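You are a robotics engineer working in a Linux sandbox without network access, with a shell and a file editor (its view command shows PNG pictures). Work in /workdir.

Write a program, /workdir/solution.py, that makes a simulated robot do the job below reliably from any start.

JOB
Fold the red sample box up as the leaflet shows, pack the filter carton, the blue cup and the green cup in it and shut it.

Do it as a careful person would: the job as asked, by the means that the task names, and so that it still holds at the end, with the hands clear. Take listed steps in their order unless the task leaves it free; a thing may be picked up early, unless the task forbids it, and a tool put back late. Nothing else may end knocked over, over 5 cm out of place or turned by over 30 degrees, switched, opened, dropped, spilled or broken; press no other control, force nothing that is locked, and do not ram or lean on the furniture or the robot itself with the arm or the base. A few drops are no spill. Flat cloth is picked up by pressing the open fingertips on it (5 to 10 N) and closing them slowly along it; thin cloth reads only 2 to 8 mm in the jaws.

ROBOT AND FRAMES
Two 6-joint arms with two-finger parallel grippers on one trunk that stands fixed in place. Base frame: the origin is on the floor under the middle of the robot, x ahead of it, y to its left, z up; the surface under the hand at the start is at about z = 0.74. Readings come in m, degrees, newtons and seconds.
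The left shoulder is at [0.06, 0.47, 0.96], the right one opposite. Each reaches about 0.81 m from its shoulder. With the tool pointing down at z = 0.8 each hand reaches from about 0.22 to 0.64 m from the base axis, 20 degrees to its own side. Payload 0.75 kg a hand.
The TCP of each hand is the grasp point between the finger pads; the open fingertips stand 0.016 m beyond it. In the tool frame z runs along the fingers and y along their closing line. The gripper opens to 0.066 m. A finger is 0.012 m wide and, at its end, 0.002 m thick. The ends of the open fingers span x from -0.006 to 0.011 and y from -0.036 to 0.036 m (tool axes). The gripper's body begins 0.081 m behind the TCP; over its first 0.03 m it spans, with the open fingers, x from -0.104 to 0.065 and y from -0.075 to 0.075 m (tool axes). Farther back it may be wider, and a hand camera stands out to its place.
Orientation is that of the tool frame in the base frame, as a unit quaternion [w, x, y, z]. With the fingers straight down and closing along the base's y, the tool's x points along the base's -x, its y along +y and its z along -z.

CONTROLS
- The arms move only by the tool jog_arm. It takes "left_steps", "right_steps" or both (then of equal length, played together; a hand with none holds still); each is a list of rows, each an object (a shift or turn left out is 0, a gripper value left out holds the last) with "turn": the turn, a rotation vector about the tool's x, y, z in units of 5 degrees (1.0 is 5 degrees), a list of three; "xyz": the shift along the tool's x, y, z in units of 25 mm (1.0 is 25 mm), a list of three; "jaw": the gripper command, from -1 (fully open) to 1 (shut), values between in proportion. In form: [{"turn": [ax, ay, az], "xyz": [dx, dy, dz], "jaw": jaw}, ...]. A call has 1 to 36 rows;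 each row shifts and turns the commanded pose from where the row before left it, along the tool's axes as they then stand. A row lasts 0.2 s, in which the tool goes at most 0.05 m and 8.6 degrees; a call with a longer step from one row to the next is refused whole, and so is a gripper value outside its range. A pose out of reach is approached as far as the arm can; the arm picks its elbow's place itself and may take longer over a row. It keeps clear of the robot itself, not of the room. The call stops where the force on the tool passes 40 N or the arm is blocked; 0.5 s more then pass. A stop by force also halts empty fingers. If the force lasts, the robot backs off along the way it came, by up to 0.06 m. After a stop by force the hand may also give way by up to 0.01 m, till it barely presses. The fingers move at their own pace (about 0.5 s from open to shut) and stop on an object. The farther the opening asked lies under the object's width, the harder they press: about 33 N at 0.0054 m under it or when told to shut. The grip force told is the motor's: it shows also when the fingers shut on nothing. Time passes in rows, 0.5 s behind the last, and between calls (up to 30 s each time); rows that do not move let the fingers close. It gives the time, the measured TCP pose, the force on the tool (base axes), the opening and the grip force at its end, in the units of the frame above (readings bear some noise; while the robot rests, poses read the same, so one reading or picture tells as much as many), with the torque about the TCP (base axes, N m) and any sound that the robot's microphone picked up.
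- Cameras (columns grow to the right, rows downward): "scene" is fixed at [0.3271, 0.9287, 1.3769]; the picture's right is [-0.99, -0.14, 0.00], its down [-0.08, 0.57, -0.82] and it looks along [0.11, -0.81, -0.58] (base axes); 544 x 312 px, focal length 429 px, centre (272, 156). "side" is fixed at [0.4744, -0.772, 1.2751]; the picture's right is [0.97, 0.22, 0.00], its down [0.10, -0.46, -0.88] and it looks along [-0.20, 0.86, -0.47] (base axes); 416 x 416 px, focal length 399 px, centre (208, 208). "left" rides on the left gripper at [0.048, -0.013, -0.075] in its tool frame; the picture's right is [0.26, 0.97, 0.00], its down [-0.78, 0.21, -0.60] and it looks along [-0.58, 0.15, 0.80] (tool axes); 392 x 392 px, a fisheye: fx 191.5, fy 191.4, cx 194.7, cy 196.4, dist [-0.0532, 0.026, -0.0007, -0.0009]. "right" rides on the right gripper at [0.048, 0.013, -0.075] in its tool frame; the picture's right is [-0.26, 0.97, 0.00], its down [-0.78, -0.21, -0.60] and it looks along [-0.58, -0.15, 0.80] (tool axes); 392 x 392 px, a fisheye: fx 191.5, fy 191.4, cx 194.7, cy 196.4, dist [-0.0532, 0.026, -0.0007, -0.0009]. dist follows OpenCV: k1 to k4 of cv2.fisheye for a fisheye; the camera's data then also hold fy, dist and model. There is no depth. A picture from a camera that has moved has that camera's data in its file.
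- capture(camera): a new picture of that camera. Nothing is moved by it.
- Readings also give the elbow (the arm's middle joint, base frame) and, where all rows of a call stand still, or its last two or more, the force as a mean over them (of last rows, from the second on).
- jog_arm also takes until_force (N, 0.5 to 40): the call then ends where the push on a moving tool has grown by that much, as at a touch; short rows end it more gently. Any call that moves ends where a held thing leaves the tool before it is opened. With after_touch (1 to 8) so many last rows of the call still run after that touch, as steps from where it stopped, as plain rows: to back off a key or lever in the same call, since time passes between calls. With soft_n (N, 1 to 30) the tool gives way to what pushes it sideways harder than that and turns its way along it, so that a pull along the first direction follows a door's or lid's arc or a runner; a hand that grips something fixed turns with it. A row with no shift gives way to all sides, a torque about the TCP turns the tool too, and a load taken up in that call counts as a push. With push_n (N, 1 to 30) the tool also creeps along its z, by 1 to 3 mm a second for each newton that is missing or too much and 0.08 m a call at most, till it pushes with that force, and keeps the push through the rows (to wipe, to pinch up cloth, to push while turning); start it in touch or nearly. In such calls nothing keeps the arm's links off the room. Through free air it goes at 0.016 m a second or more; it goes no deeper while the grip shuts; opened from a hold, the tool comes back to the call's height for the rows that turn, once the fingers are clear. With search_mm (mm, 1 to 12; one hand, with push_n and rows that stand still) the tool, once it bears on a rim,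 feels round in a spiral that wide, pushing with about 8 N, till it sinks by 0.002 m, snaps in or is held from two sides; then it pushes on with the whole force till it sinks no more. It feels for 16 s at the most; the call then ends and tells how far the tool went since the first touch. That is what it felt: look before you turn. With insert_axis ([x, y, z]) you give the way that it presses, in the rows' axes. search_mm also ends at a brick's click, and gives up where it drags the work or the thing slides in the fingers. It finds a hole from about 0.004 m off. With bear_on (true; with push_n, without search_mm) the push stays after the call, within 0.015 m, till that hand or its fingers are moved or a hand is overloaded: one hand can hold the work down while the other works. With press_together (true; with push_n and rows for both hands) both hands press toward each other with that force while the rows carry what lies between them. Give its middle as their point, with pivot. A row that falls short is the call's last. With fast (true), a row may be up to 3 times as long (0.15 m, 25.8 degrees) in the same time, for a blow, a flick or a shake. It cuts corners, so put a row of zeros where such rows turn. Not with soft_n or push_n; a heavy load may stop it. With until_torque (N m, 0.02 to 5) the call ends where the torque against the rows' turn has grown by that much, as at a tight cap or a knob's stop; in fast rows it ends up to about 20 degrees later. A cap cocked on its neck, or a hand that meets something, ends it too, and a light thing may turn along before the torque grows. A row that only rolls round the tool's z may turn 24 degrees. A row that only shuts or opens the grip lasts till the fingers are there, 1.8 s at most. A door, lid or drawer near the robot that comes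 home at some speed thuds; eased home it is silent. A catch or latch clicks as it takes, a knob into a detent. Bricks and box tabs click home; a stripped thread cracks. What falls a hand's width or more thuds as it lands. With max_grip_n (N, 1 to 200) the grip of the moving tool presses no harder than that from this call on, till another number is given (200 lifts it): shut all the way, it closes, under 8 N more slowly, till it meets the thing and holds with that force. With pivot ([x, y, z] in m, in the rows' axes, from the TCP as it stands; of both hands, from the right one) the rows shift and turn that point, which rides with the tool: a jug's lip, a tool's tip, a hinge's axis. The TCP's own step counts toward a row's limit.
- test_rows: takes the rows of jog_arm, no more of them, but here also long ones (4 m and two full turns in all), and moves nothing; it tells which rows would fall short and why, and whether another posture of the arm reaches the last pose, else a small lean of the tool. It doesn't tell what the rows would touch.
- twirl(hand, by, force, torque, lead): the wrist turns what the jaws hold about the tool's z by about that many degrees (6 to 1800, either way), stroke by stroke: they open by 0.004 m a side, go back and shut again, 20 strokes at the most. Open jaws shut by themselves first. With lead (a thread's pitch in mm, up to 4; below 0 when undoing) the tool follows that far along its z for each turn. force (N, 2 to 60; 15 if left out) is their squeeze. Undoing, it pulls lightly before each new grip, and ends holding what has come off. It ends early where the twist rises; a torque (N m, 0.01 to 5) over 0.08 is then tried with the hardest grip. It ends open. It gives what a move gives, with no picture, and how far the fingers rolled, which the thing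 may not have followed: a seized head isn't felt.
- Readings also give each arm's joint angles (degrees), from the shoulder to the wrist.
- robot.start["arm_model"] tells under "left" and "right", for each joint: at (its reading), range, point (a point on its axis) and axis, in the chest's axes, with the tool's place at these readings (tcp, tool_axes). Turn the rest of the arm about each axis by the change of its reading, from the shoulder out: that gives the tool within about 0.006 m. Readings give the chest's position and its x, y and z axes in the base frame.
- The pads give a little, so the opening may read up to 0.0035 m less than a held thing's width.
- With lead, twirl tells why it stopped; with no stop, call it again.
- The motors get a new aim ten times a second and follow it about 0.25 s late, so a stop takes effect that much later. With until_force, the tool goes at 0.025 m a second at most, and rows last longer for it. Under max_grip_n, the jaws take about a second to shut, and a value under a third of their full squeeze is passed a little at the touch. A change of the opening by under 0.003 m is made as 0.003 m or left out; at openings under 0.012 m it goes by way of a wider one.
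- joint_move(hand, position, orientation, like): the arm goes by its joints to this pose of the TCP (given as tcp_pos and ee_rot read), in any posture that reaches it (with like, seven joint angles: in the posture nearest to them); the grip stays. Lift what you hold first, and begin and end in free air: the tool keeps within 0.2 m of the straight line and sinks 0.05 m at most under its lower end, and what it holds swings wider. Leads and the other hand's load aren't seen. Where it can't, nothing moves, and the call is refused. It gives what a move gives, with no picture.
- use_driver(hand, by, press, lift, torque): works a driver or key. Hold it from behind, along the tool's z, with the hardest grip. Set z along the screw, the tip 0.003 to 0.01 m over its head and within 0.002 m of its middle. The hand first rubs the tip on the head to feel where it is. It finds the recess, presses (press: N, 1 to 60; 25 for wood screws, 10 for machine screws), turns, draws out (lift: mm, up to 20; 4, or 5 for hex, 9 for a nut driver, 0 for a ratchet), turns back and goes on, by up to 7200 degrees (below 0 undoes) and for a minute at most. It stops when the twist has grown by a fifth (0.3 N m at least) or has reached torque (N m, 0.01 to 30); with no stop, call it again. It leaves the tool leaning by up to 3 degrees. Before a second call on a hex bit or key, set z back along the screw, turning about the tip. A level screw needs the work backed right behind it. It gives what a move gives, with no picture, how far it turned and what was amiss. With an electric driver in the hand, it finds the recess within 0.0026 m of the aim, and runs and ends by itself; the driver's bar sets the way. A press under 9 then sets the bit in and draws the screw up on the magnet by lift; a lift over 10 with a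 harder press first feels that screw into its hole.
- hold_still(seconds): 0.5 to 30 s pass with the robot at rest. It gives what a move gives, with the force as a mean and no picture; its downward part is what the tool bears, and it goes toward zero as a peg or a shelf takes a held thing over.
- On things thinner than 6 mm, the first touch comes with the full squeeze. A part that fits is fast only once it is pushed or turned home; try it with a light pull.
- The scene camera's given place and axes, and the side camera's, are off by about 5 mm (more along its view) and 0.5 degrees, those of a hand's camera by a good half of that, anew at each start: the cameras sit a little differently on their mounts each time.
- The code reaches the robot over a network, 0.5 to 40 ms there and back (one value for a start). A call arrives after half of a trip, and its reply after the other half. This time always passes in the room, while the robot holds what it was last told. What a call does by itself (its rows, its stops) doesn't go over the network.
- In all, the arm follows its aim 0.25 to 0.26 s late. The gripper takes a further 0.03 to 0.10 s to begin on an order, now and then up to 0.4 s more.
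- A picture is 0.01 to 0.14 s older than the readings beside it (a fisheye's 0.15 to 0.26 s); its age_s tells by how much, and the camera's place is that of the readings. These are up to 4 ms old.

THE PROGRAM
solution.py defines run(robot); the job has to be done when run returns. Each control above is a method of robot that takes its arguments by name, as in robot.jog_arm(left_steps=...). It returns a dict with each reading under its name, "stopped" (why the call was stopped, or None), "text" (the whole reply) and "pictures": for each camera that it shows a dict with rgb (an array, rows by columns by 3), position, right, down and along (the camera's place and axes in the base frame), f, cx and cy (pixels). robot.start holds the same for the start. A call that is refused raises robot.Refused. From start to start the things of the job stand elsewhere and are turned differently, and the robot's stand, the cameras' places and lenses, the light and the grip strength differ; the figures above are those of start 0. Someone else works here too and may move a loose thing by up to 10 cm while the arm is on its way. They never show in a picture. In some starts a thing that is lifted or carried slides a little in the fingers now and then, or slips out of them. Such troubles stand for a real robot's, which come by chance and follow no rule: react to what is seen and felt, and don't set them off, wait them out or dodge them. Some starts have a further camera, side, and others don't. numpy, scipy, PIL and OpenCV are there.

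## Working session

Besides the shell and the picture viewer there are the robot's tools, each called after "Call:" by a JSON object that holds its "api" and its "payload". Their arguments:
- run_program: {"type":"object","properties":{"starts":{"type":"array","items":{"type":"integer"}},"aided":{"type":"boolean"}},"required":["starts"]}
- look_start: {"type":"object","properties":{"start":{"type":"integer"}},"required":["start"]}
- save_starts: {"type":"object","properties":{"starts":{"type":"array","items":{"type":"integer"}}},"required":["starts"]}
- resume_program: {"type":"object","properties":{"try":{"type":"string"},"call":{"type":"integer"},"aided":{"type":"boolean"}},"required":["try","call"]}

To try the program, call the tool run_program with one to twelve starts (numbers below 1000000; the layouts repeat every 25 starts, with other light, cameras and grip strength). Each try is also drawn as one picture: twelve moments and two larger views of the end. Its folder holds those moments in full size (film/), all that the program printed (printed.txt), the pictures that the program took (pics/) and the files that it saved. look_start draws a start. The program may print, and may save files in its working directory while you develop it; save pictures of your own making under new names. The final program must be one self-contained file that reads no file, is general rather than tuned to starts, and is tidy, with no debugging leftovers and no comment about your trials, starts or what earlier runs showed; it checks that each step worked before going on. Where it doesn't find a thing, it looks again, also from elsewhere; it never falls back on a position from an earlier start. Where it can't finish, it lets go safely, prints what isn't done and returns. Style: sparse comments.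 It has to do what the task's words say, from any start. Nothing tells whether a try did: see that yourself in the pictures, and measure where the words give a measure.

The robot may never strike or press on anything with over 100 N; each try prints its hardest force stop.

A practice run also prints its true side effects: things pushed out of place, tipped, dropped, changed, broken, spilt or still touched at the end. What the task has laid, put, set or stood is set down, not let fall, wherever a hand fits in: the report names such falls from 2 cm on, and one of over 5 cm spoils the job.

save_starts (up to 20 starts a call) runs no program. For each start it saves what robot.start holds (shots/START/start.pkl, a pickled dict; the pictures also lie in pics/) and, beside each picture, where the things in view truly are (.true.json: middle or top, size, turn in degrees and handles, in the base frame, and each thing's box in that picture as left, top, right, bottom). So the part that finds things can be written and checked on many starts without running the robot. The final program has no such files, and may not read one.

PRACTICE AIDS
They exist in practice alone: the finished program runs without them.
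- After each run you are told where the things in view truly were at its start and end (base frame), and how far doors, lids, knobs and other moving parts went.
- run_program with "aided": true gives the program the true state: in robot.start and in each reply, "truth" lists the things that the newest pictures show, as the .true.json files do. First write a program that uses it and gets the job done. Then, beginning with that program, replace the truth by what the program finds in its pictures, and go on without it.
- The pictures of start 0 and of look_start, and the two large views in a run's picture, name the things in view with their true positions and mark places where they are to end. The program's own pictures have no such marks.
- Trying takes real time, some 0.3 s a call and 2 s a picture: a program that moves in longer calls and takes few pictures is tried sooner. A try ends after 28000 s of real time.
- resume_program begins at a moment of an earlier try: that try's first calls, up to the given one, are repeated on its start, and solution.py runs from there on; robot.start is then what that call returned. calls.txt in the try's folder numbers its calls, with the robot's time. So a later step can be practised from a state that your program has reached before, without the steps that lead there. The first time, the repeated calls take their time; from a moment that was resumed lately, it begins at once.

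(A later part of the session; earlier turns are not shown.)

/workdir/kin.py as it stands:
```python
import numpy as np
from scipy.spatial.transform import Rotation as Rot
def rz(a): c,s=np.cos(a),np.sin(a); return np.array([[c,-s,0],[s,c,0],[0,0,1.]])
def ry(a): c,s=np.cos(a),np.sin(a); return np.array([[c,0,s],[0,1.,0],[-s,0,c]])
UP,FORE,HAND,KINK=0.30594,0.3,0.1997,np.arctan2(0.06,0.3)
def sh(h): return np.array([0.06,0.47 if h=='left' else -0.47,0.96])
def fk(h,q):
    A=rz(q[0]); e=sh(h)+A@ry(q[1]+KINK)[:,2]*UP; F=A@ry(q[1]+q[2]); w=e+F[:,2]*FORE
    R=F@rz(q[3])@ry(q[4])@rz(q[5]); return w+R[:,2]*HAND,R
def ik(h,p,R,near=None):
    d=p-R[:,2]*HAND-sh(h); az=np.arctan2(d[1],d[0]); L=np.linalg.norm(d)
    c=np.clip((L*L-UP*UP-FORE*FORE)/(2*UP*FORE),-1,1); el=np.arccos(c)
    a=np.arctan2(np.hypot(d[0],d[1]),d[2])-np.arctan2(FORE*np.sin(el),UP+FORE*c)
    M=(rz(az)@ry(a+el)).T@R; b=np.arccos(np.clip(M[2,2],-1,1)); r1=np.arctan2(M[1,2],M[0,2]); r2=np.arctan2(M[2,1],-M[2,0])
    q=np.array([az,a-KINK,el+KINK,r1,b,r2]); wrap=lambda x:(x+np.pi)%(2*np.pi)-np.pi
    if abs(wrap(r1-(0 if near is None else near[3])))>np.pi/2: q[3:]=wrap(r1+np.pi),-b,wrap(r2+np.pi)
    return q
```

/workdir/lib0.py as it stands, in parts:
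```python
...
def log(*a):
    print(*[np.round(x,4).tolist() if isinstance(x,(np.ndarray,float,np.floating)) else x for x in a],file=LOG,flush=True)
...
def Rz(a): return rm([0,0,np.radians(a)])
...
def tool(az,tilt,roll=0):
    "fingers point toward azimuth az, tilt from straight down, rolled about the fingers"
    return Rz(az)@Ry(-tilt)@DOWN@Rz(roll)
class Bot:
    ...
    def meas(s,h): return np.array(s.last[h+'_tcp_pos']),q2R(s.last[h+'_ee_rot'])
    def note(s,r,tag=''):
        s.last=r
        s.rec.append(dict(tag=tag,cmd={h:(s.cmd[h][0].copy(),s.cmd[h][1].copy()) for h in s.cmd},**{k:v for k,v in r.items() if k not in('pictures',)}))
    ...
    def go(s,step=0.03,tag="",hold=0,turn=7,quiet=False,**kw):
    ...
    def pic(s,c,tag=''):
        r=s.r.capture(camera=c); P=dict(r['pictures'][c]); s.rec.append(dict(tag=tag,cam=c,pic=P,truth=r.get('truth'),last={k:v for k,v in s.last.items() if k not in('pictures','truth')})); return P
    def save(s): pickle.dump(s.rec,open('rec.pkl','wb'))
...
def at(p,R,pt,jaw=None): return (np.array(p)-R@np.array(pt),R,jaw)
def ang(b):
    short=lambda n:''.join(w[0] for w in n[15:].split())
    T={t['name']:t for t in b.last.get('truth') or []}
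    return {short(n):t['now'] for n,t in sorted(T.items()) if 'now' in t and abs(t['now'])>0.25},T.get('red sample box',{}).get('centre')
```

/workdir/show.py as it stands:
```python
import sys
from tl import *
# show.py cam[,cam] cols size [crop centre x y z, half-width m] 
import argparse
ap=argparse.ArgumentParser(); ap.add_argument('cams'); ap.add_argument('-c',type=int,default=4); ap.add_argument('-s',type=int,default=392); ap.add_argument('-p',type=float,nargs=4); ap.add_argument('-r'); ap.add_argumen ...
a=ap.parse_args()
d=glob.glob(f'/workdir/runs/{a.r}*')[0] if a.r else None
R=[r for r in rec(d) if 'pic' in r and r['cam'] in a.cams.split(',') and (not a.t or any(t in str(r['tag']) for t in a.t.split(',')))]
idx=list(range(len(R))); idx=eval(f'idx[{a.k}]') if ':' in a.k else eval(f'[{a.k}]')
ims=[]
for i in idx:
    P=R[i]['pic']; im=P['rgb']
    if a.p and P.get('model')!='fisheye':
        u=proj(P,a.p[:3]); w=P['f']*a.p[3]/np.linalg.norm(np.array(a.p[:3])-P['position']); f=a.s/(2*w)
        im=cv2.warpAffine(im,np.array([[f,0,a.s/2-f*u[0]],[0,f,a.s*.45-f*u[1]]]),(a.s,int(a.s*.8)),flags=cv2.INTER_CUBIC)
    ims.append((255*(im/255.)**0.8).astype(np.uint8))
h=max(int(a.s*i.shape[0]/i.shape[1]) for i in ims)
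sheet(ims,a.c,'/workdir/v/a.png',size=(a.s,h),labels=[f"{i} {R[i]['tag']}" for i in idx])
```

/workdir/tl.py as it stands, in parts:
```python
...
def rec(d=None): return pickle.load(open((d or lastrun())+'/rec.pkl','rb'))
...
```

Call:
{"api": "run_program", "payload": {"starts": [2], "aided": true}}

```text
start 2: the program ran to its end; ended at 238 s after 240 calls; force stops 0; side effects: sample box is still touched; sample box left side is still touched; picture: runs/007_start2/film.png
truly, at the start (base frame, m): red sample box middle [0.388, -0.023, 0.741], turned -85.0 degrees; filter carton middle [0.5, 0.246, 0.755], turned 0.0 degrees; red sample box inside top [0.39, -0.023, 0.743], turned -85.0 degrees; blue cup middle [0.348, -0.228, 0.756], turned -110.0 degrees; green cup middle [0.498, -0.216, 0.754], turned 70.0 degrees; red sample box right side middle [0.399, -0.139, 0.741], turned to 0.0 degrees (shut 90.0, open 0.0); red sample box left side middle [0.378, 0.093, 0.741], turned to 0.0 degrees (shut 90.0, open 0.0); red sample box right back ear middle [0.486, -0.131, 0.741], turned to 0.0 degrees (shut 90.0, open 0.0); red sample box left front ear middle [0.289, 0.085, 0.741], turned to -0.0 degrees (shut 90.0, open 0.0); red sample box right front ear middle [0.309, -0.146, 0.741], turned to -0.0 degrees (shut 90.0, open 0.0); red sample box front wall middle [0.3, -0.031, 0.741], turned to -0.0 degrees (shut 90.0, open 0.0); red sample box left back ear middle [0.466, 0.1, 0.741], turned to 0.0 degrees (shut 90.0, open 0.0); red sample box wall top middle [0.272, -0.033, 0.741], turned to -0.0 degrees (shut 90.0, open 0.0); red sample box right lid wing middle [0.572, -0.112, 0.741], turned to 0.0 degrees (shut 90.0, open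 0.0); red sample box inner wall middle [0.245, -0.035, 0.741], turned to -0.0 degrees (shut 90.0, open 0.0); red sample box back wall middle [0.477, -0.015, 0.741], turned to -0.0 degrees (shut 90.0, open 0.0)
truly, at the end (base frame, m): red sample box middle [0.391, -0.021, 0.741], turned -85.0 degrees; filter carton middle [0.5, 0.246, 0.755], turned 0.0 degrees; red sample box inside top [0.392, -0.021, 0.743], turned -85.0 degrees; blue cup middle [0.348, -0.228, 0.756], turned -110.0 degrees; green cup middle [0.498, -0.216, 0.754], turned 70.0 degrees; red sample box left side middle [0.38, 0.094, 0.744], turned to 5.4 degrees (shut 90.0, open 0.0); red sample box right side middle [0.401, -0.137, 0.741], turned to 0.0 degrees (shut 90.0, open 0.0); red sample box left back ear middle [0.468, 0.102, 0.744], turned to 0.1 degrees (shut 90.0, open 0.0); red sample box back wall middle [0.479, -0.013, 0.741], turned to 0.0 degrees (shut 90.0, open 0.0); red sample box left front ear middle [0.291, 0.086, 0.744], turned to 0.0 degrees (shut 90.0, open 0.0); red sample box front wall middle [0.302, -0.029, 0.742], turned to 0.0 degrees (shut 90.0, open 0.0); red sample box right back ear middle [0.489, -0.129, 0.741], turned to 0.0 degrees (shut 90.0, open 0.0); red sample box right front ear middle [0.311, -0.145, 0.742], turned to 0.0 degrees (shut 90.0, open 0.0); red sample box wall top middle [0.274, -0.031, 0.742], turned to -0.0 degrees (shut 90.0, open 0.0); red sample box inner wall middle [0.247, -0.034, 0.742], turned to -0.0 degrees (shut 90.0, open 0.0); red sample box left lid wing middle [0.556, 0.099, 0.742], turned to 0.0 degrees (shut 90.0, open 0.0)
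truly, parts that move: red sample box right side turns from 90 (shut) to 0 (open) degrees: 0 at the start, 0 to 0 on the way, 0 at the end; red sample box left side turns from 90 (shut) to 0 (open) degrees: 0 at the start, 0 to 5.4 on the way, 5.4 at the end; red sample box right back ear turns from 90 (shut) to 0 (open) degrees: 0 at the start, 0 to 0 on the way, 0 at the end; red sample box left front ear turns from 90 (shut) to 0 (open) degrees: -0 at the start, -0 to -0 on the way, 0 at the end; red sample box right front ear turns from 90 (shut) to 0 (open) degrees: -0 at the start, -0 to -0 on the way, 0 at the end; red sample box front wall turns from 90 (shut) to 0 (open) degrees: -0 at the start, -0 to -0 on the way, 0 at the end; red sample box left back ear turns from 90 (shut) to 0 (open) degrees: 0 at the start, 0 to 0.1 on the way, 0.1 at the end; red sample box wall top turns from 90 (shut) to 0 (open) degrees: -0 at the start, -0 to -0 on the way, -0 at the end
```

```bash
cd /workdir; ./L
```

```text
 right t 214.1 p [0.3929, -0.0609, 0.7596] err [5.1225, 5.0797, 11.8729] [0.8, -1.1, 0.2] F [-0.5, -0.4, 12.2] w 0.0
tilt 20
(190, 25) [-1.2, 187.4, 31.5] [1.3, -0.6, 3.4] {} [0.39, -0.021, 0.741]
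(170, 5) [-3.0, 172.6, 9.3] [-7.2, 7.5, 4.7] {} [0.39, -0.021, 0.741]
(168.5, 3.5) [-2.9, 171.1, 7.1] [-6.8, 6.2, 4.4] {} [0.39, -0.021, 0.741]
(167.0, 2.0) [-3.0, 169.5, 5.4] [-6.0, 6.2, 4.9] {} [0.39, -0.021, 0.741]
(165.5, 0.5) [-2.9, 168.0, 3.9] [-6.3, 6.3, 4.2] {} [0.39, -0.021, 0.741]
(164.0, -1.0) [-2.5, 166.9, 2.6] [-7.1, 6.9, 5.2] {} [0.39, -0.021, 0.741]
(162.5, -2.5) [-2.9, 165.5, 1.4] [-7.3, 7.0, 5.1] {} [0.39, -0.021, 0.741]
(161.0, -4.0) [-2.6, 163.8, -0.1] [-7.2, 5.9, 5.1] {} [0.39, -0.021, 0.741]
(159.5, -5.5) [-1.9, 162.7, -0.7] [-10.5, 11.6, 8.8] {} [0.39, -0.021, 0.741]
(158.0, -7.0) [-1.8, 162.6, -0.8] [-12.5, 13.8, 12.8] {} [0.39, -0.021, 0.741]
(156.0, -6.0) [-1.8, 162.5, -0.8] [-13.4, 13.2, 10.8] {} [0.39, -0.021, 0.741]
(154.0, -6.0) [-1.8, 162.6, -0.7] [-14.7, 17.5, 13.2] {} [0.39, -0.021, 0.741]
(152.0, -6.0) [-0.6, 160.6, -0.8] [-12.5, 16.2, 13.7] {} [0.39, -0.021, 0.741]
(150.0, -6.0) [0.4, 158.7, -0.8] [-12.9, 15.7, 12.1] {} [0.39, -0.021, 0.741]
(148.0, -6.0) [1.7, 157.1, -0.7] [-12.1, 16.1, 11.7] {} [0.39, -0.021, 0.741]
(146.0, -6.0) [2.0, 155.8, -0.9] [-12.7, 16.7, 12.7] {} [0.39, -0.021, 0.741]
(144.0, -6.0) [3.1, 153.7, -0.9] [-13.4, 16.8, 14.3] {} [0.39, -0.021, 0.741]
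(142.0, -6.0) [4.0, 152.2, -1.0] [-13.0, 17.2, 13.8] {} [0.39, -0.021, 0.741]
(140.0, -6.0) [4.7, 150.6, -0.9] [-12.5, 18.7, 14.4] {} [0.39, -0.021, 0.741]
(138.0, -6.0) [5.0, 149.3, -0.7] [-13.3, 18.6, 14.9] {} [0.39, -0.021, 0.741]
(136.0, -6.0) [5.8, 147.1, -0.9] [-12.2, 17.9, 14.5] {} [0.39, -0.021, 0.741]
(134.0, -6.0) [6.5, 144.7, -1.0] [-8.8, 11.4, 5.5] {} [0.39, -0.021, 0.741]
(132.0, -6.0) [7.0, 142.8, -0.9] [-11.0, 17.3, 11.7] {} [0.39, -0.021, 0.741]
(130.0, -6.0) [7.0, 142.3, -1.0] [-13.6, 18.2, 14.2] {} [0.39, -0.021, 0.741]
(127.3, -3.0) [7.0, 142.1, -1.1] [-11.3, 16.5, 8.0] {} [0.39, -0.021, 0.741]
(126.6, 0.0) [7.0, 142.1, -1.0] [-10.0, 16.7, 3.6] {} [0.39, -0.021, 0.741]
(125.89999999999999, 3.0) [7.2, 141.8, -0.1] [-9.8, 15.5, 1.8] {'ls': 0.8} [0.39, -0.021, 0.741]
(125.19999999999999, 6.0) [7.2, 141.9, 0.4] [-6.1, 11.7, -1.4] {'ls': 1.4} [0.39, -0.021, 0.741]
(124.49999999999999, 9.0) [7.0, 142.1, 1.8] [-5.3, 11.7, -2.9] {'ls': 3.0} [0.391, -0.021, 0.741]
(123.79999999999998, 12.0) [7.1, 142.0, 2.2] [-3.4, 10.1, -5.1] {'ls': 3.6} [0.391, -0.021, 0.741]
(123.09999999999998, 15.0) [7.1, 142.2, 3.1] [-2.0, 8.3, -8.2] {'ls': 4.9} [0.391, -0.021, 0.741]
(122.39999999999998, 18.0) [7.0, 142.2, 3.6] [-1.1, 8.0, -9.1] {'ls': 5.4} [0.391, -0.021, 0.741]
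```

```bash
cd /workdir; cat > t3.py <<'EOF'
from tl import *; from kin import *
q2R=lambda q:Rot.from_quat([q[1],q[2],q[3],q[0]]).as_matrix()
R=[r for r in rec('runs/007_start2') if 'cmd' in r]
np.set_printoptions(suppress=True,linewidth=200)
from PIL import Image,ImageDraw
im=Image.new('RGB',(1500,1000),'white'); D=ImageDraw.Draw(im)
for hi,h in enumerate(('left','right')):
    Q=[];E=[]
    for r in R:
        if r['tag']!=h: continue
        qc=ik(h,*r['cmd'][h]); qm=ik(h,np.array(r[h+'_tcp_pos']),q2R(r[h+'_ee_rot']))
        Q.append(np.degrees(qc)); E.append(np.degrees(qm-qc))
    Q=np.array(Q);E=np.array(E)
    for j in range(5):
        x0=j*300+150;y0=hi*500+250
        D.line([x0-140,y0,x0+140,y0],fill='gray'); D.line([x0,y0-240,x0,y0+240],fill='gray'); D.text((x0-140,y0-240),f'{h} j{j+1}',fill='black')
        for s in(-1,-.5,.5,1): D.line([x0-5,y0+s*150,x0+5,y0+s*150],fill='black')
        for i in range(2,len(Q),3):
            if i%24==2: continue
            for k,rad in ((i-2,1),(i-1,2),(i,3)):
                d=np.clip(Q[k,j]-Q[i-3,j],-3.4,3.4); x=x0+d*40;y=y0-E[k,j]*150
                D.ellipse([x-rad,y-rad,x+rad,y+rad],fill=['red','green','blue','black'][i//24])
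im.save('v/a.png')
EOF
python3 t3.py; tail -3 runs/007_start2/calls.txt
```

```text
238 237.5 s jog_arm
239 238.2 s jog_arm
240 238.2 s capture
```

View /workdir/v/a.png

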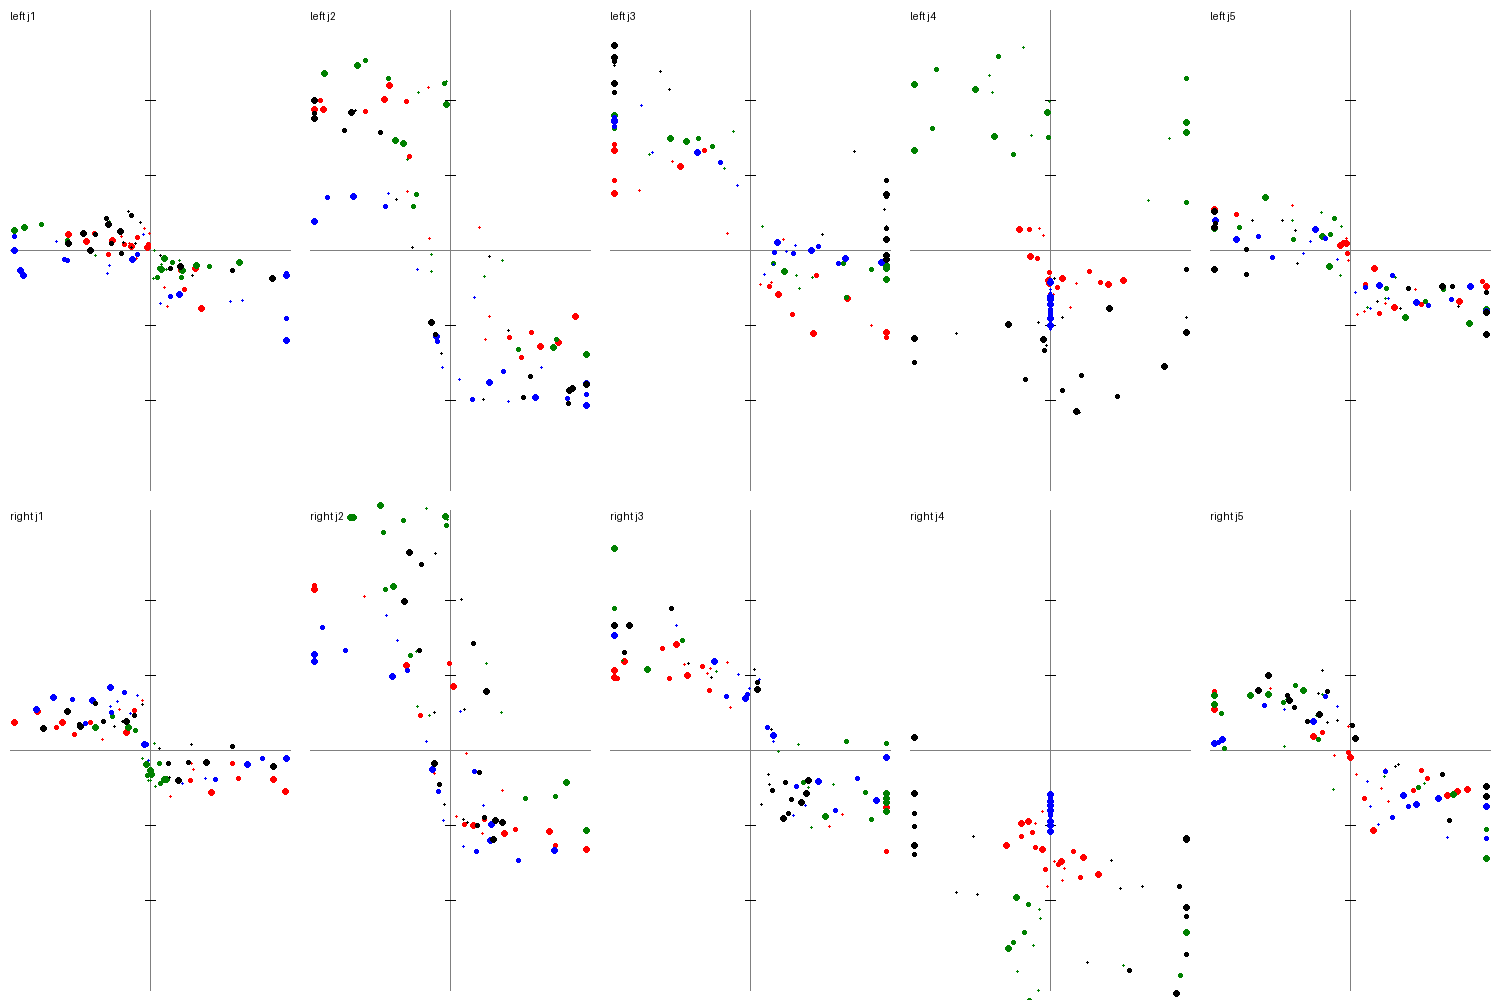

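```bash
cd /workdir
cat > mkres.py <<'EOF'
import sys
from tl import *
d=glob.glob(f'runs/{sys.argv[1]}*')[0]
r=[r for r in rec(d) if 'cmd' in r][-1]
print("CMD={h:(np.array(p),np.array(R)) for h,(p,R) in",{h:(c[0].tolist(),c[1].tolist()) for h,c in r['cmd'].items()},".items()}")
EOF
cat > e5.py <<'EOF'
def run(robot):
    b=Bot(robot); b.cmd=CMD
    c=np.array([0.388,-0.023,0.74]); B=Rz(5)
    W=lambda x,y,z:c+B@np.array([x,y,z])/1000
    eL=np.array([0,-3,0])/1000; eR=np.array([4,-8,3])/1000
    TL=[0.004,0.034,0.016]; RL=tool(-85,20,-90); J=[-1]
    def L(y,z,**k):
        b.go(left=at(W(0,y,z)-eL,RL,TL,J[0]),quiet=1,**k); p,R=b.meas('left'); t=B.T@(p+R@TL+eL-c)*1000
        log((round(y),round(z)),t.round(1),b.last['left_force'],*ang(b))
        return t
    for y,z in ((122,22),(121,27),(120,32),(117,37),(112,42),(106,47)): L(y,z,step=0.003)
    b.pic('left'); b.pic('scene')
    L(125,47,step=0.005); L(165,40,step=0.01); b.pic('left')
    b.note(robot.hold_still(seconds=10)); log(*ang(b))
    TL=[0.004,0,0.016]; J[0]=1; RL=tool(-85,35,-90)
    L(170,40); L(165,8)
    for y,z in ((140,6),(120,8),(110,12),(100,25),(92,30)):  L(y,z,step=0.005)
    b.pic('left'); b.pic('scene')
    L(150,30,step=0.01); b.pic('left')
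    for y,z in ((100,25),(78,30)): L(y,z,step=0.005)
    b.pic('left'); b.pic('scene')
    L(150,30,step=0.01); b.pic('left')
    for y,z in ((90,30),(62,26)): L(y,z,step=0.005)
    b.pic('left'); b.pic('scene')
    L(80,60,step=0.01);L(150,70,step=0.01); b.pic('left'); b.pic('scene')
    b.note(robot.hold_still(seconds=20)); log(*ang(b))
    b.save()
EOF
(cat lib0.py; python3 mkres.py 007; cat e5.py) > solution.py
```

```text
(no output)
```

Call:
{"api": "resume_program", "payload": {"try": "007_start2", "call": 239, "aided": true}}

```text
start 2: the program ran to its end; ended at 303 s after 38 calls; force stops 0; side effects: sample box is still touched; picture: runs/008_start2/film.png
truly, at the start (base frame, m): red sample box middle [0.388, -0.023, 0.741], turned -85.0 degrees; filter carton middle [0.5, 0.246, 0.755], turned 0.0 degrees; red sample box inside top [0.39, -0.023, 0.743], turned -85.0 degrees; blue cup middle [0.348, -0.228, 0.756], turned -110.0 degrees; green cup middle [0.498, -0.216, 0.754], turned 70.0 degrees; red sample box right side middle [0.399, -0.139, 0.741], turned to 0.0 degrees (shut 90.0, open 0.0); red sample box left side middle [0.378, 0.093, 0.741], turned to 0.0 degrees (shut 90.0, open 0.0); red sample box right back ear middle [0.486, -0.131, 0.741], turned to 0.0 degrees (shut 90.0, open 0.0); red sample box left front ear middle [0.289, 0.085, 0.741], turned to -0.0 degrees (shut 90.0, open 0.0); red sample box right front ear middle [0.309, -0.146, 0.741], turned to -0.0 degrees (shut 90.0, open 0.0); red sample box front wall middle [0.3, -0.031, 0.741], turned to -0.0 degrees (shut 90.0, open 0.0); red sample box left back ear middle [0.466, 0.1, 0.741], turned to 0.0 degrees (shut 90.0, open 0.0); red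 sample box wall top middle [0.272, -0.033, 0.741], turned to -0.0 degrees (shut 90.0, open 0.0); red sample box right lid wing middle [0.572, -0.112, 0.741], turned to 0.0 degrees (shut 90.0, open 0.0); red sample box inner wall middle [0.245, -0.035, 0.741], turned to -0.0 degrees (shut 90.0, open 0.0); red sample box back wall middle [0.477, -0.015, 0.741], turned to -0.0 degrees (shut 90.0, open 0.0)
truly, at the end (base frame, m): red sample box middle [0.391, -0.021, 0.741], turned -85.0 degrees; filter carton middle [0.5, 0.246, 0.755], turned 0.0 degrees; red sample box inside top [0.393, -0.021, 0.743], turned -85.0 degrees; blue cup middle [0.348, -0.228, 0.756], turned -110.0 degrees; green cup middle [0.498, -0.216, 0.754], turned 70.0 degrees; red sample box right side middle [0.401, -0.137, 0.742], turned to 0.1 degrees (shut 90.0, open 0.0); red sample box left side middle [0.381, 0.095, 0.742], turned to 0.0 degrees (shut 90.0, open 0.0); red sample box back wall middle [0.479, -0.013, 0.741], turned to 0.0 degrees (shut 90.0, open 0.0); red sample box front wall middle [0.303, -0.029, 0.742], turned to 0.0 degrees (shut 90.0, open 0.0); red sample box right back ear middle [0.489, -0.129, 0.742], turned to 0.0 degrees (shut 90.0, open 0.0); red sample box right front ear middle [0.312, -0.144, 0.742], turned to -0.0 degrees (shut 90.0, open 0.0); red sample box left back ear middle [0.469, 0.102, 0.742], turned to 0.0 degrees (shut 90.0, open 0.0); red sample box left front ear middle [0.291, 0.087, 0.742], turned to 0.0 degrees (shut 90.0, open 0.0); red sample box wall top middle [0.275, -0.031, 0.742], turned to -0.0 degrees (shut 90.0, open 0.0); red sample box inner wall middle [0.248, -0.033, 0.742], turned to -0.0 degrees (shut 90.0, open 0.0);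 red sample box lid middle [0.563, -0.006, 0.742], turned to -0.0 degrees (shut 90.0, open 0.0)
truly, parts that move: red sample box right side turns from 90 (shut) to 0 (open) degrees: 0 at the start, 0 to 0.1 on the way, 0.1 at the end; red sample box left side turns from 90 (shut) to 0 (open) degrees: 0 at the start, 0 to 8.5 on the way, 0 at the end; red sample box right back ear turns from 90 (shut) to 0 (open) degrees: 0 at the start, 0 to 0 on the way, 0 at the end; red sample box left front ear turns from 90 (shut) to 0 (open) degrees: -0 at the start, -0 to -0 on the way, 0 at the end; red sample box right front ear turns from 90 (shut) to 0 (open) degrees: -0 at the start, -0 to -0 on the way, -0 at the end; red sample box front wall turns from 90 (shut) to 0 (open) degrees: -0 at the start, -0 to -0 on the way, 0 at the end; red sample box left back ear turns from 90 (shut) to 0 (open) degrees: 0 at the start, 0 to 0.1 on the way, 0 at the end; red sample box wall top turns from 90 (shut) to 0 (open) degrees: -0 at the start, -0 to -0 on the way, -0 at the end
```

```bash
cd /workdir; ./L;  python3 show.py left -c 4 -s 380
```

```text
(122, 22) [7.0, 141.6, 6.5] [0.3, 5.4, -10.1] {'ls': 8.5} [0.391, -0.021, 0.741]
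(121, 27) [-7.0, 126.1, 17.5] [-1.8, -0.7, -7.0] {} [0.391, -0.021, 0.741]
(120, 32) [-5.7, 125.3, 22.2] [0.7, -0.2, -8.0] {} [0.391, -0.021, 0.741]
(117, 37) [-4.8, 122.5, 27.3] [-0.3, 0.4, -8.2] {} [0.391, -0.021, 0.741]
(112, 42) [-4.7, 118.2, 32.1] [-0.1, 0.5, -7.5] {} [0.391, -0.021, 0.741]
(106, 47) [-3.1, 111.7, 39.6] [-1.8, 2.4, -6.6] {} [0.391, -0.021, 0.741]
(125, 47) [-2.6, 126.4, 41.4] [9.5, -10.2, -5.7] {} [0.391, -0.021, 0.741]
(165, 40) [-4.6, 166.6, 34.5] [9.7, -9.3, -5.4] {} [0.391, -0.021, 0.741]
{} [0.391, -0.021, 0.741]
(170, 40) [-2.3, 170.2, 35.4] [8.6, -6.1, -8.3] {} [0.391, -0.021, 0.741]
(165, 8) [-4.1, 166.5, 12.7] [-6.0, 4.3, 6.0] {} [0.391, -0.021, 0.741]
(140, 6) [-2.1, 140.9, 9.8] [-7.0, 6.1, 5.4] {} [0.391, -0.021, 0.741]
(120, 8) [-2.1, 121.8, 11.5] [-7.0, 6.1, 4.5] {} [0.391, -0.021, 0.741]
(110, 12) [-1.4, 112.3, 15.6] [-6.5, 6.3, 3.6] {} [0.391, -0.021, 0.741]
(100, 25) [-4.0, 105.2, 18.2] [-2.1, 1.6, -5.1] {} [0.391, -0.021, 0.741]
(92, 30) [-4.3, 98.0, 22.3] [-0.8, 1.0, -6.0] {} [0.391, -0.021, 0.741]
(150, 30) [-1.1, 149.2, 25.3] [9.0, -6.0, -8.1] {} [0.391, -0.021, 0.741]
(100, 25) [-2.3, 101.1, 29.2] [-6.8, 6.6, 4.3] {} [0.391, -0.021, 0.741]
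(78, 30) [-1.8, 79.0, 34.3] [-7.0, 7.2, 4.4] {} [0.391, -0.021, 0.741]
(150, 30) [-1.6, 148.4, 25.3] [7.8, -6.2, -7.7] {} [0.391, -0.021, 0.741]
(90, 30) [-2.4, 91.2, 34.3] [-7.4, 6.9, 4.1] {} [0.391, -0.021, 0.741]
(62, 26) [-1.7, 63.9, 29.1] [-7.3, 7.6, 4.1] {} [0.391, -0.021, 0.741]
(80, 60) [-1.0, 79.6, 52.0] [8.9, -8.8, -8.1] {} [0.391, -0.021, 0.741]
(150, 70) [-0.9, 149.9, 65.2] [9.4, -8.2, -7.3] {} [0.391, -0.021, 0.741]
{} [0.391, -0.021, 0.741]
```

View /workdir/v/a.png

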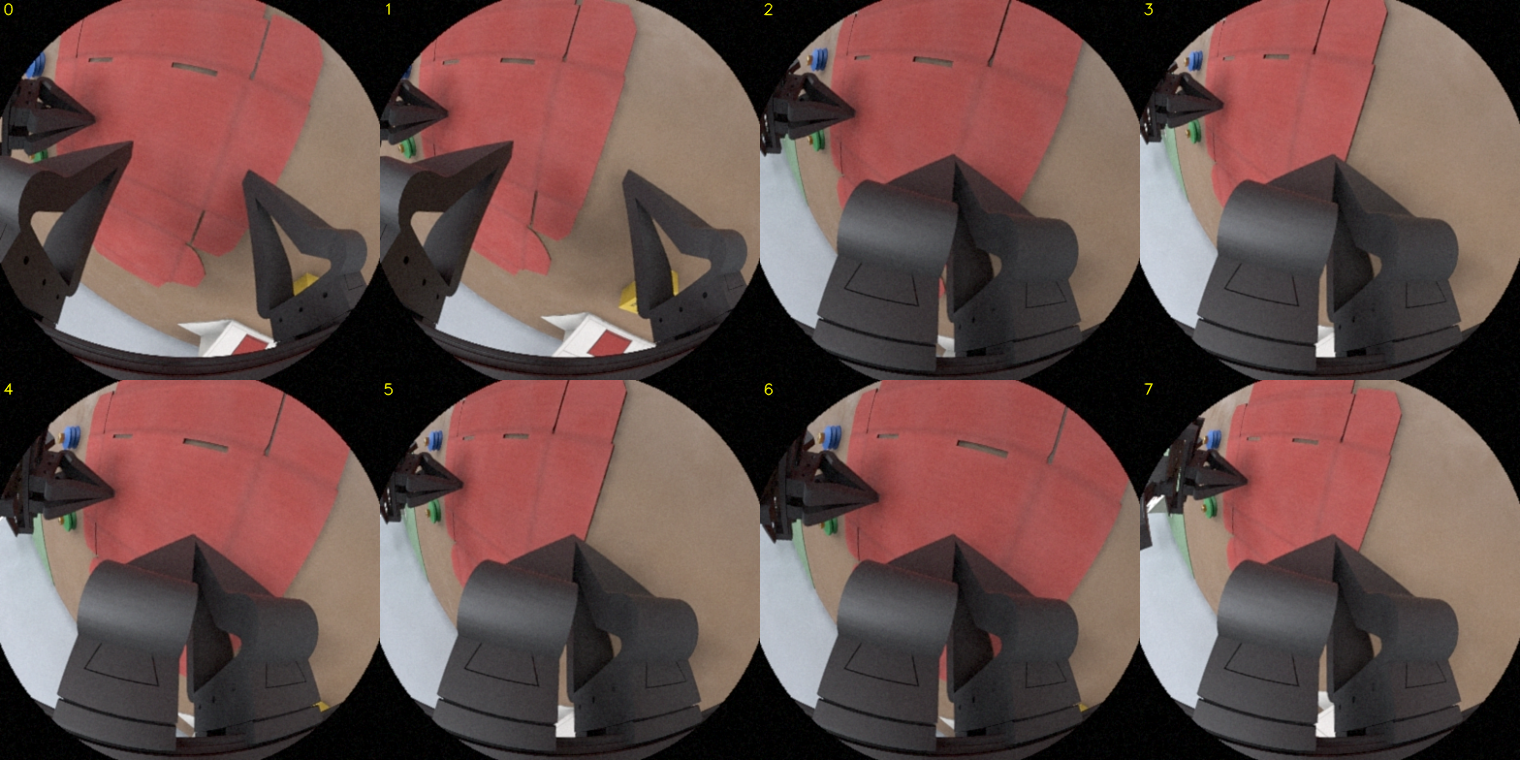

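```bash
cd /workdir; python3 - <<'EOF'
s=open('e5.py').read()
s=s.replace("    for y,z in ((122,22),(121,27),(120,32),(117,37),(112,42),(106,47)): L(y,z,step=0.003)","    b.cmd['left']=at(W(0,130,-6)-eL,RL,TL)[:2]\n    for y,z in ((118,0),(108,5),(105,12),(105,18),(105,24),(105,30),(105,36),(105,42)): L(y,z,step=0.003)")
s=s.replace("L(125,47,step=0.005)","L(125,42,step=0.005)")
open('e5.py','w').write(s)
EOF
(cat lib0.py; python3 mkres.py 007; cat e5.py) > solution.py; sed -n '229,232p' runs/007_start2/calls.txt
```

```text
229 231.8 s jog_arm
230 232.5 s jog_arm
231 232.5 s capture
232 233.2 s jog_arm
```

Call:
{"api": "resume_program", "payload": {"try": "007_start2", "call": 230, "aided": true}}

```text
start 2: the program ran to its end; ended at 301 s after 40 calls; force stops 0; side effects: sample box is still touched; picture: runs/009_start2/film.png
truly, at the start (base frame, m): red sample box middle [0.388, -0.023, 0.741], turned -85.0 degrees; filter carton middle [0.5, 0.246, 0.755], turned 0.0 degrees; red sample box inside top [0.39, -0.023, 0.743], turned -85.0 degrees; blue cup middle [0.348, -0.228, 0.756], turned -110.0 degrees; green cup middle [0.498, -0.216, 0.754], turned 70.0 degrees; red sample box right side middle [0.399, -0.139, 0.741], turned to 0.0 degrees (shut 90.0, open 0.0); red sample box left side middle [0.378, 0.093, 0.741], turned to 0.0 degrees (shut 90.0, open 0.0); red sample box right back ear middle [0.486, -0.131, 0.741], turned to 0.0 degrees (shut 90.0, open 0.0); red sample box left front ear middle [0.289, 0.085, 0.741], turned to -0.0 degrees (shut 90.0, open 0.0); red sample box right front ear middle [0.309, -0.146, 0.741], turned to -0.0 degrees (shut 90.0, open 0.0); red sample box front wall middle [0.3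, -0.031, 0.741], turned to -0.0 degrees (shut 90.0, open 0.0); red sample box left back ear middle [0.466, 0.1, 0.741], turned to 0.0 degrees (shut 90.0, open 0.0); red sample box wall top middle [0.272, -0.033, 0.741], turned to -0.0 degrees (shut 90.0, open 0.0); red sample box right lid wing middle [0.572, -0.112, 0.741], turned to 0.0 degrees (shut 90.0, open 0.0); red sample box inner wall middle [0.245, -0.035, 0.741], turned to -0.0 degrees (shut 90.0, open 0.0); red sample box back wall middle [0.477, -0.015, 0.741], turned to -0.0 degrees (shut 90.0, open 0.0)
truly, at the end (base frame, m): red sample box middle [0.399, -0.028, 0.741], turned -86.0 degrees; filter carton middle [0.5, 0.246, 0.755], turned 0.0 degrees; red sample box inside top [0.401, -0.028, 0.743], turned -86.0 degrees; blue cup middle [0.348, -0.228, 0.756], turned -110.0 degrees; green cup middle [0.498, -0.216, 0.754], turned 70.0 degrees; red sample box right side middle [0.408, -0.144, 0.742], turned to 0.1 degrees (shut 90.0, open 0.0); red sample box left side middle [0.39, 0.088, 0.742], turned to 0.0 degrees (shut 90.0, open 0.0); red sample box back wall middle [0.487, -0.021, 0.741], turned to 0.0 degrees (shut 90.0, open 0.0); red sample box front wall middle [0.31, -0.035, 0.742], turned to 0.1 degrees (shut 90.0, open 0.0); red sample box right back ear middle [0.496, -0.137, 0.742], turned to 0.1 degrees (shut 90.0, open 0.0); red sample box right front ear middle [0.318, -0.15, 0.742], turned to 0.0 degrees (shut 90.0, open 0.0); red sample box left front ear middle [0.3, 0.081, 0.742], turned to 0.0 degrees (shut 90.0, open 0.0); red sample box wall top middle [0.283, -0.037, 0.742], turned to 0.0 degrees (shut 90.0, open 0.0); red sample box left back ear middle [0.478,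 0.095, 0.742], turned to 0.1 degrees (shut 90.0, open 0.0); red sample box inner wall middle [0.255, -0.039, 0.742], turned to 0.0 degrees (shut 90.0, open 0.0); red sample box lid middle [0.571, -0.015, 0.742], turned to -0.0 degrees (shut 90.0, open 0.0)
truly, parts that move: red sample box right side turns from 90 (shut) to 0 (open) degrees: 0 at the start, 0 to 0.1 on the way, 0.1 at the end; red sample box left side turns from 90 (shut) to 0 (open) degrees: 0 at the start, 0 to 9.7 on the way, 0 at the end; red sample box right back ear turns from 90 (shut) to 0 (open) degrees: 0 at the start, 0 to 0.1 on the way, 0.1 at the end; red sample box left front ear turns from 90 (shut) to 0 (open) degrees: -0 at the start, -0 to -0 on the way, 0 at the end; red sample box right front ear turns from 90 (shut) to 0 (open) degrees: -0 at the start, -0 to -0 on the way, 0 at the end; red sample box front wall turns from 90 (shut) to 0 (open) degrees: -0 at the start, -0 to 0.1 on the way, 0.1 at the end; red sample box left back ear turns from 90 (shut) to 0 (open) degrees: 0 at the start, 0 to 0.1 on the way, 0.1 at the end; red sample box wall top turns from 90 (shut) to 0 (open) degrees: -0 at the start, -0 to -0 on the way, 0 at the end
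```

```bash
cd /workdir; ./L;  python3 show.py left -c 4 -s 380
```

```text
(118, 0) [10.9, 139.3, -0.9] [-12.9, 20.3, 7.3] {} [0.394, -0.024, 0.741]
(108, 5) [16.7, 133.6, 2.0] [-9.9, 21.4, 3.0] {'ls': 3.5} [0.399, -0.029, 0.741]
(105, 12) [16.8, 133.2, 4.4] [-7.9, 19.3, -0.9] {'ls': 6.4} [0.399, -0.029, 0.741]
(105, 18) [16.8, 133.1, 5.6] [-1.9, 14.5, -6.2] {'ls': 7.8} [0.399, -0.029, 0.741]
(105, 24) [16.7, 132.6, 7.1] [3.0, 9.8, -10.2] {'ls': 9.7} [0.399, -0.029, 0.741]
(105, 30) [-7.2, 109.4, 18.9] [0.1, -0.7, -6.9] {} [0.399, -0.029, 0.741]
(105, 36) [-5.4, 109.4, 26.6] [1.3, -2.4, -8.3] {} [0.399, -0.029, 0.741]
(105, 42) [-5.5, 109.7, 31.4] [-0.5, -0.4, -7.7] {} [0.399, -0.029, 0.741]
(125, 42) [-3.3, 125.9, 35.1] [10.0, -10.1, -5.7] {} [0.399, -0.029, 0.741]
(165, 40) [-3.1, 166.8, 35.2] [9.9, -9.5, -6.1] {} [0.399, -0.029, 0.741]
{} [0.399, -0.029, 0.741]
(170, 40) [-1.7, 171.1, 36.7] [8.9, -6.0, -8.5] {} [0.399, -0.029, 0.741]
(165, 8) [-3.6, 165.9, 13.6] [-5.8, 4.3, 5.5] {} [0.399, -0.029, 0.741]
(140, 6) [-2.7, 141.0, 10.7] [-6.6, 6.2, 4.1] {} [0.399, -0.028, 0.741]
(120, 8) [-2.6, 120.4, 12.5] [-6.9, 6.3, 4.9] {} [0.399, -0.028, 0.741]
(110, 12) [-2.2, 112.0, 16.1] [-5.3, 6.1, 4.2] {} [0.399, -0.028, 0.741]
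(100, 25) [-3.8, 104.9, 19.1] [-2.7, 1.4, -5.0] {} [0.399, -0.028, 0.741]
(92, 30) [-4.3, 97.9, 23.1] [-1.3, 1.4, -5.0] {} [0.399, -0.028, 0.741]
(150, 30) [-2.1, 150.0, 25.0] [8.1, -6.5, -8.5] {} [0.399, -0.028, 0.741]
(100, 25) [-1.8, 101.4, 29.4] [-7.2, 7.4, 4.3] {} [0.399, -0.028, 0.741]
(78, 30) [-1.3, 80.2, 34.0] [-7.6, 6.2, 3.9] {} [0.399, -0.028, 0.741]
(150, 30) [-1.8, 149.3, 26.5] [8.1, -5.1, -7.7] {} [0.399, -0.028, 0.741]
(90, 30) [-3.0, 91.3, 34.0] [-7.3, 7.3, 3.3] {} [0.399, -0.028, 0.741]
(62, 26) [-2.6, 63.8, 30.4] [-7.0, 6.7, 5.1] {} [0.399, -0.028, 0.741]
(80, 60) [-1.6, 79.1, 53.9] [8.9, -7.9, -8.5] {} [0.399, -0.028, 0.741]
(150, 70) [-1.0, 149.8, 66.3] [8.6, -6.8, -6.9] {} [0.399, -0.028, 0.741]
{} [0.399, -0.028, 0.741]
```

View /workdir/v/a.png

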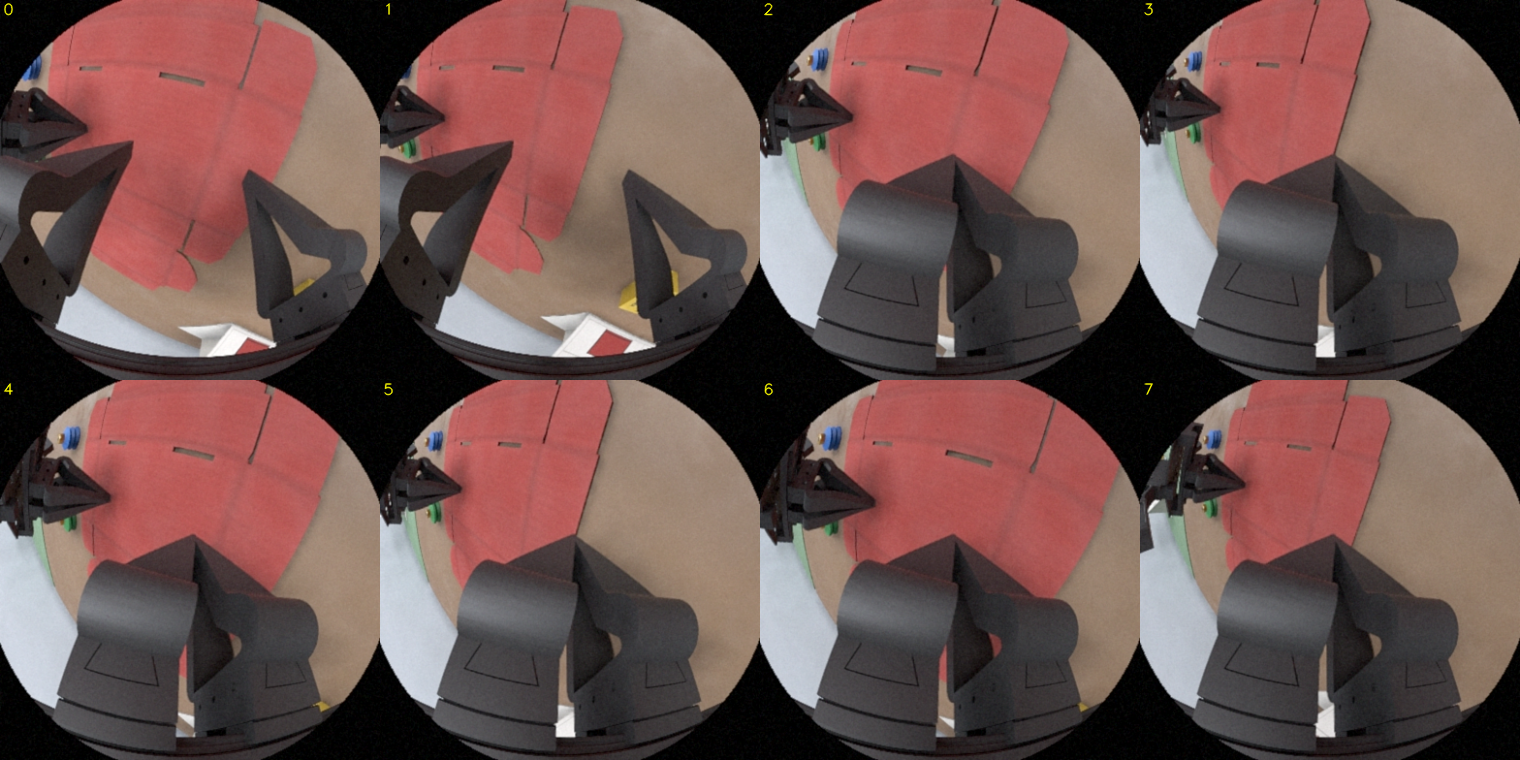

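```bash
cd /workdir; cat >> kin.py <<'EOF'
def jac(h,q,pt=None):
    A=rz(q[0]); s=sh(h); e=s+A@ry(q[1]+KINK)[:,2]*UP; F=A@ry(q[1]+q[2]); w=e+F[:,2]*FORE
    G=F@rz(q[3]); R=G@ry(q[4])@rz(q[5]); p=w+R[:,2]*HAND+(0 if pt is None else R@pt)
    ax=np.array([[0,0,1.],A[:,1],A[:,1],F[:,2],G[:,1],R[:,2]]); o=np.array([s,s,e,w,w,w])
    return np.r_[np.cross(ax,p-o).T,ax.T]
EOF
cat > t3.py <<'EOF'
from tl import *; from kin import *
q2R=lambda q:Rot.from_quat([q[1],q[2],q[3],q[0]]).as_matrix()
np.set_printoptions(suppress=True,linewidth=200,precision=2)
R=[r for d in ('007','008','009') for r in rec(f'runs/{d}_start2') if 'cmd' in r]
def qread(h,r):
    a=np.radians(r[h+'_joint angles'])[[0,1,3,4,5,6]]; 
    return a*([-1,1,1,-1,1,-1] if h=='left' else [1,1,1,1,1,1])
for h in ('left','right'):
    T=[];E=[];Q=[];D=[]
    for r in R:
        qc=ik(h,*r['cmd'][h]); qm=ik(h,np.array(r[h+'_tcp_pos']),q2R(r[h+'_ee_rot']))
        if abs(qm[4])<0.3: continue
        T.append(jac(h,qm).T@np.r_[r[h+'_force'],r[h+'_moment']]); E.append(np.degrees(qm-qc)); Q.append(qm); D.append(np.degrees(qread(h,r)-qm))
    T=np.array(T);E=np.array(E);Q=np.array(Q); print(h,'read-ik',np.mean(D,0),np.std(D,0))
    for j in range(6):
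        A=np.c_[T[:,j],np.ones(len(T))]; x=np.linalg.lstsq(A,E[:,j],rcond=None)[0]
        print(j,'deg/Nm',x.round(3),'kp',round(57.3/x[0],1),'res',np.std(E[:,j]-A@x).round(2),'tau pct',np.percentile(T[:,j],[0,10,50,90,100]),'e',np.percentile(E[:,j],[0,10,50,90,100]))
h='left'
for r in [r for r in rec('runs/009_start2') if 'cmd' in r][:8]:
    qc=ik(h,*r['cmd'][h]); qm=ik(h,np.array(r[h+'_tcp_pos']),q2R(r[h+'_ee_rot'])); print(np.degrees(qm),np.degrees(qm-qc),jac(h,qm).T@np.r_[r[h+'_force'],r[h+'_moment']])
EOF
python3 t3.py
```

```text
left read-ik [-0.01  0.08 -0.11 -0.01  0.06  0.06] [0.04 0.04 0.05 0.1  0.07 0.11]
0 deg/Nm [0.64 0.25] kp 89.4 res 0.4 tau pct [-0.95 -0.47  0.02  1.01  4.51] e [-0.6  -0.16  0.41  0.88  3.36]
1 deg/Nm [ 0.34 -0.53] kp 171.1 res 0.47 tau pct [-2.9  -1.13  0.15  2.22  5.81] e [-1.54 -1.   -0.68  0.7   1.38]
2 deg/Nm [0.15 0.57] kp 381.6 res 0.27 tau pct [-3.64 -2.98 -0.22  4.45  7.58] e [-0.58 -0.1   0.74  1.22  1.79]
3 deg/Nm [ 0.33 -0.52] kp 174.9 res 0.46 tau pct [-0.37 -0.14  0.03  0.54  1.64] e [-1.61 -0.9  -0.63  0.07  1.2 ]
4 deg/Nm [ 0.04 -0.08] kp 1392.2 res 0.22 tau pct [-2.71 -1.89 -0.18  2.01  3.68] e [-0.61 -0.31 -0.14  0.29  0.6 ]
5 deg/Nm [-0.53  0.27] kp -108.6 res 0.44 tau pct [-0.22 -0.08 -0.01  0.07  0.13] e [-1.35 -0.27  0.39  0.82  1.46]
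right read-ik [-0.    0.09 -0.11  0.    0.06 -0.05] [0.03 0.04 0.05 0.11 0.07 0.12]
0 deg/Nm [ 0.61 -0.  ] kp 94.4 res 0.22 tau pct [-1.68 -0.9   0.02  0.38  0.93] e [-1.14 -0.88  0.09  0.21  0.42]
1 deg/Nm [ 0.15 -0.15] kp 386.2 res 0.33 tau pct [-6.75 -6.02  0.06  0.69  5.06] e [-1.05 -1.02 -0.39  0.37  1.55]
2 deg/Nm [0.18 0.  ] kp 313.3 res 0.18 tau pct [-3.84 -2.74 -1.55  2.71  3.9 ] e [-0.69 -0.61 -0.08  0.48  1.34]
3 deg/Nm [ 0.02 -0.37] kp 3525.8 res 0.46 tau pct [-0.31 -0.11  0.01  0.12  0.25] e [-1.6  -0.9  -0.43  0.17  0.22]
4 deg/Nm [-0.03  0.03] kp -1743.5 res 0.19 tau pct [-2.57 -1.39 -0.3   1.07  2.22] e [-0.72 -0.22  0.09  0.25  0.41]
5 deg/Nm [-1.01  0.37] kp -56.4 res 0.2 tau pct [-0.11 -0.06 -0.    0.06  0.11] e [-0.25  0.19  0.27  0.67  1.18]
[-43.52  38.28  94.63 -22.18  34.58 -33.76] [ 2.57 -0.8   1.71  0.25  0.33  0.22] [ 2.06  0.92  7.25  1.16  3.68 -0.07]
[-43.65  39.    92.36 -20.7   35.84 -35.24] [ 3.22 -0.58  1.72  0.52  0.14  0.84] [3.55 2.59 7.58 1.54 3.38 0.01]
[-43.74  38.99  91.72 -19.9   36.84 -36.25] [ 3.36 -0.08  1.79  0.65  0.07  0.84] [ 3.65  3.94  7.46  1.56  2.98 -0.02]
[-43.74  39.01  91.33 -19.62  37.52 -36.47] [3.35 0.65 1.44 0.59 0.05 1.05] [4.26 5.13 5.9  1.62 1.67 0.02]
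[-43.78  39.04  90.86 -19.31  38.24 -36.87] [3.31 1.38 1.03 0.56 0.05 1.08] [4.51 5.81 4.31 1.64 0.46 0.08]
[-47.44  37.83  90.54 -19.63  38.73 -38.21] [-0.34  0.87  0.79 -0.09 -0.19  0.16] [-0.24  3.42  1.71  0.26  0.14  0.08]
[-47.16  36.97  90.44 -19.72  39.45 -38.43] [-0.07  0.69  0.8  -0.5  -0.21  0.35] [-0.13  3.55  1.11  0.06 -0.46 -0.04]
[-47.22  36.35  90.46 -19.2   39.96 -39.1 ] [-0.13  0.74  0.94 -0.28 -0.45  0.08] [-0.23  3.7   1.97  0.08  0.06 -0.05]
```

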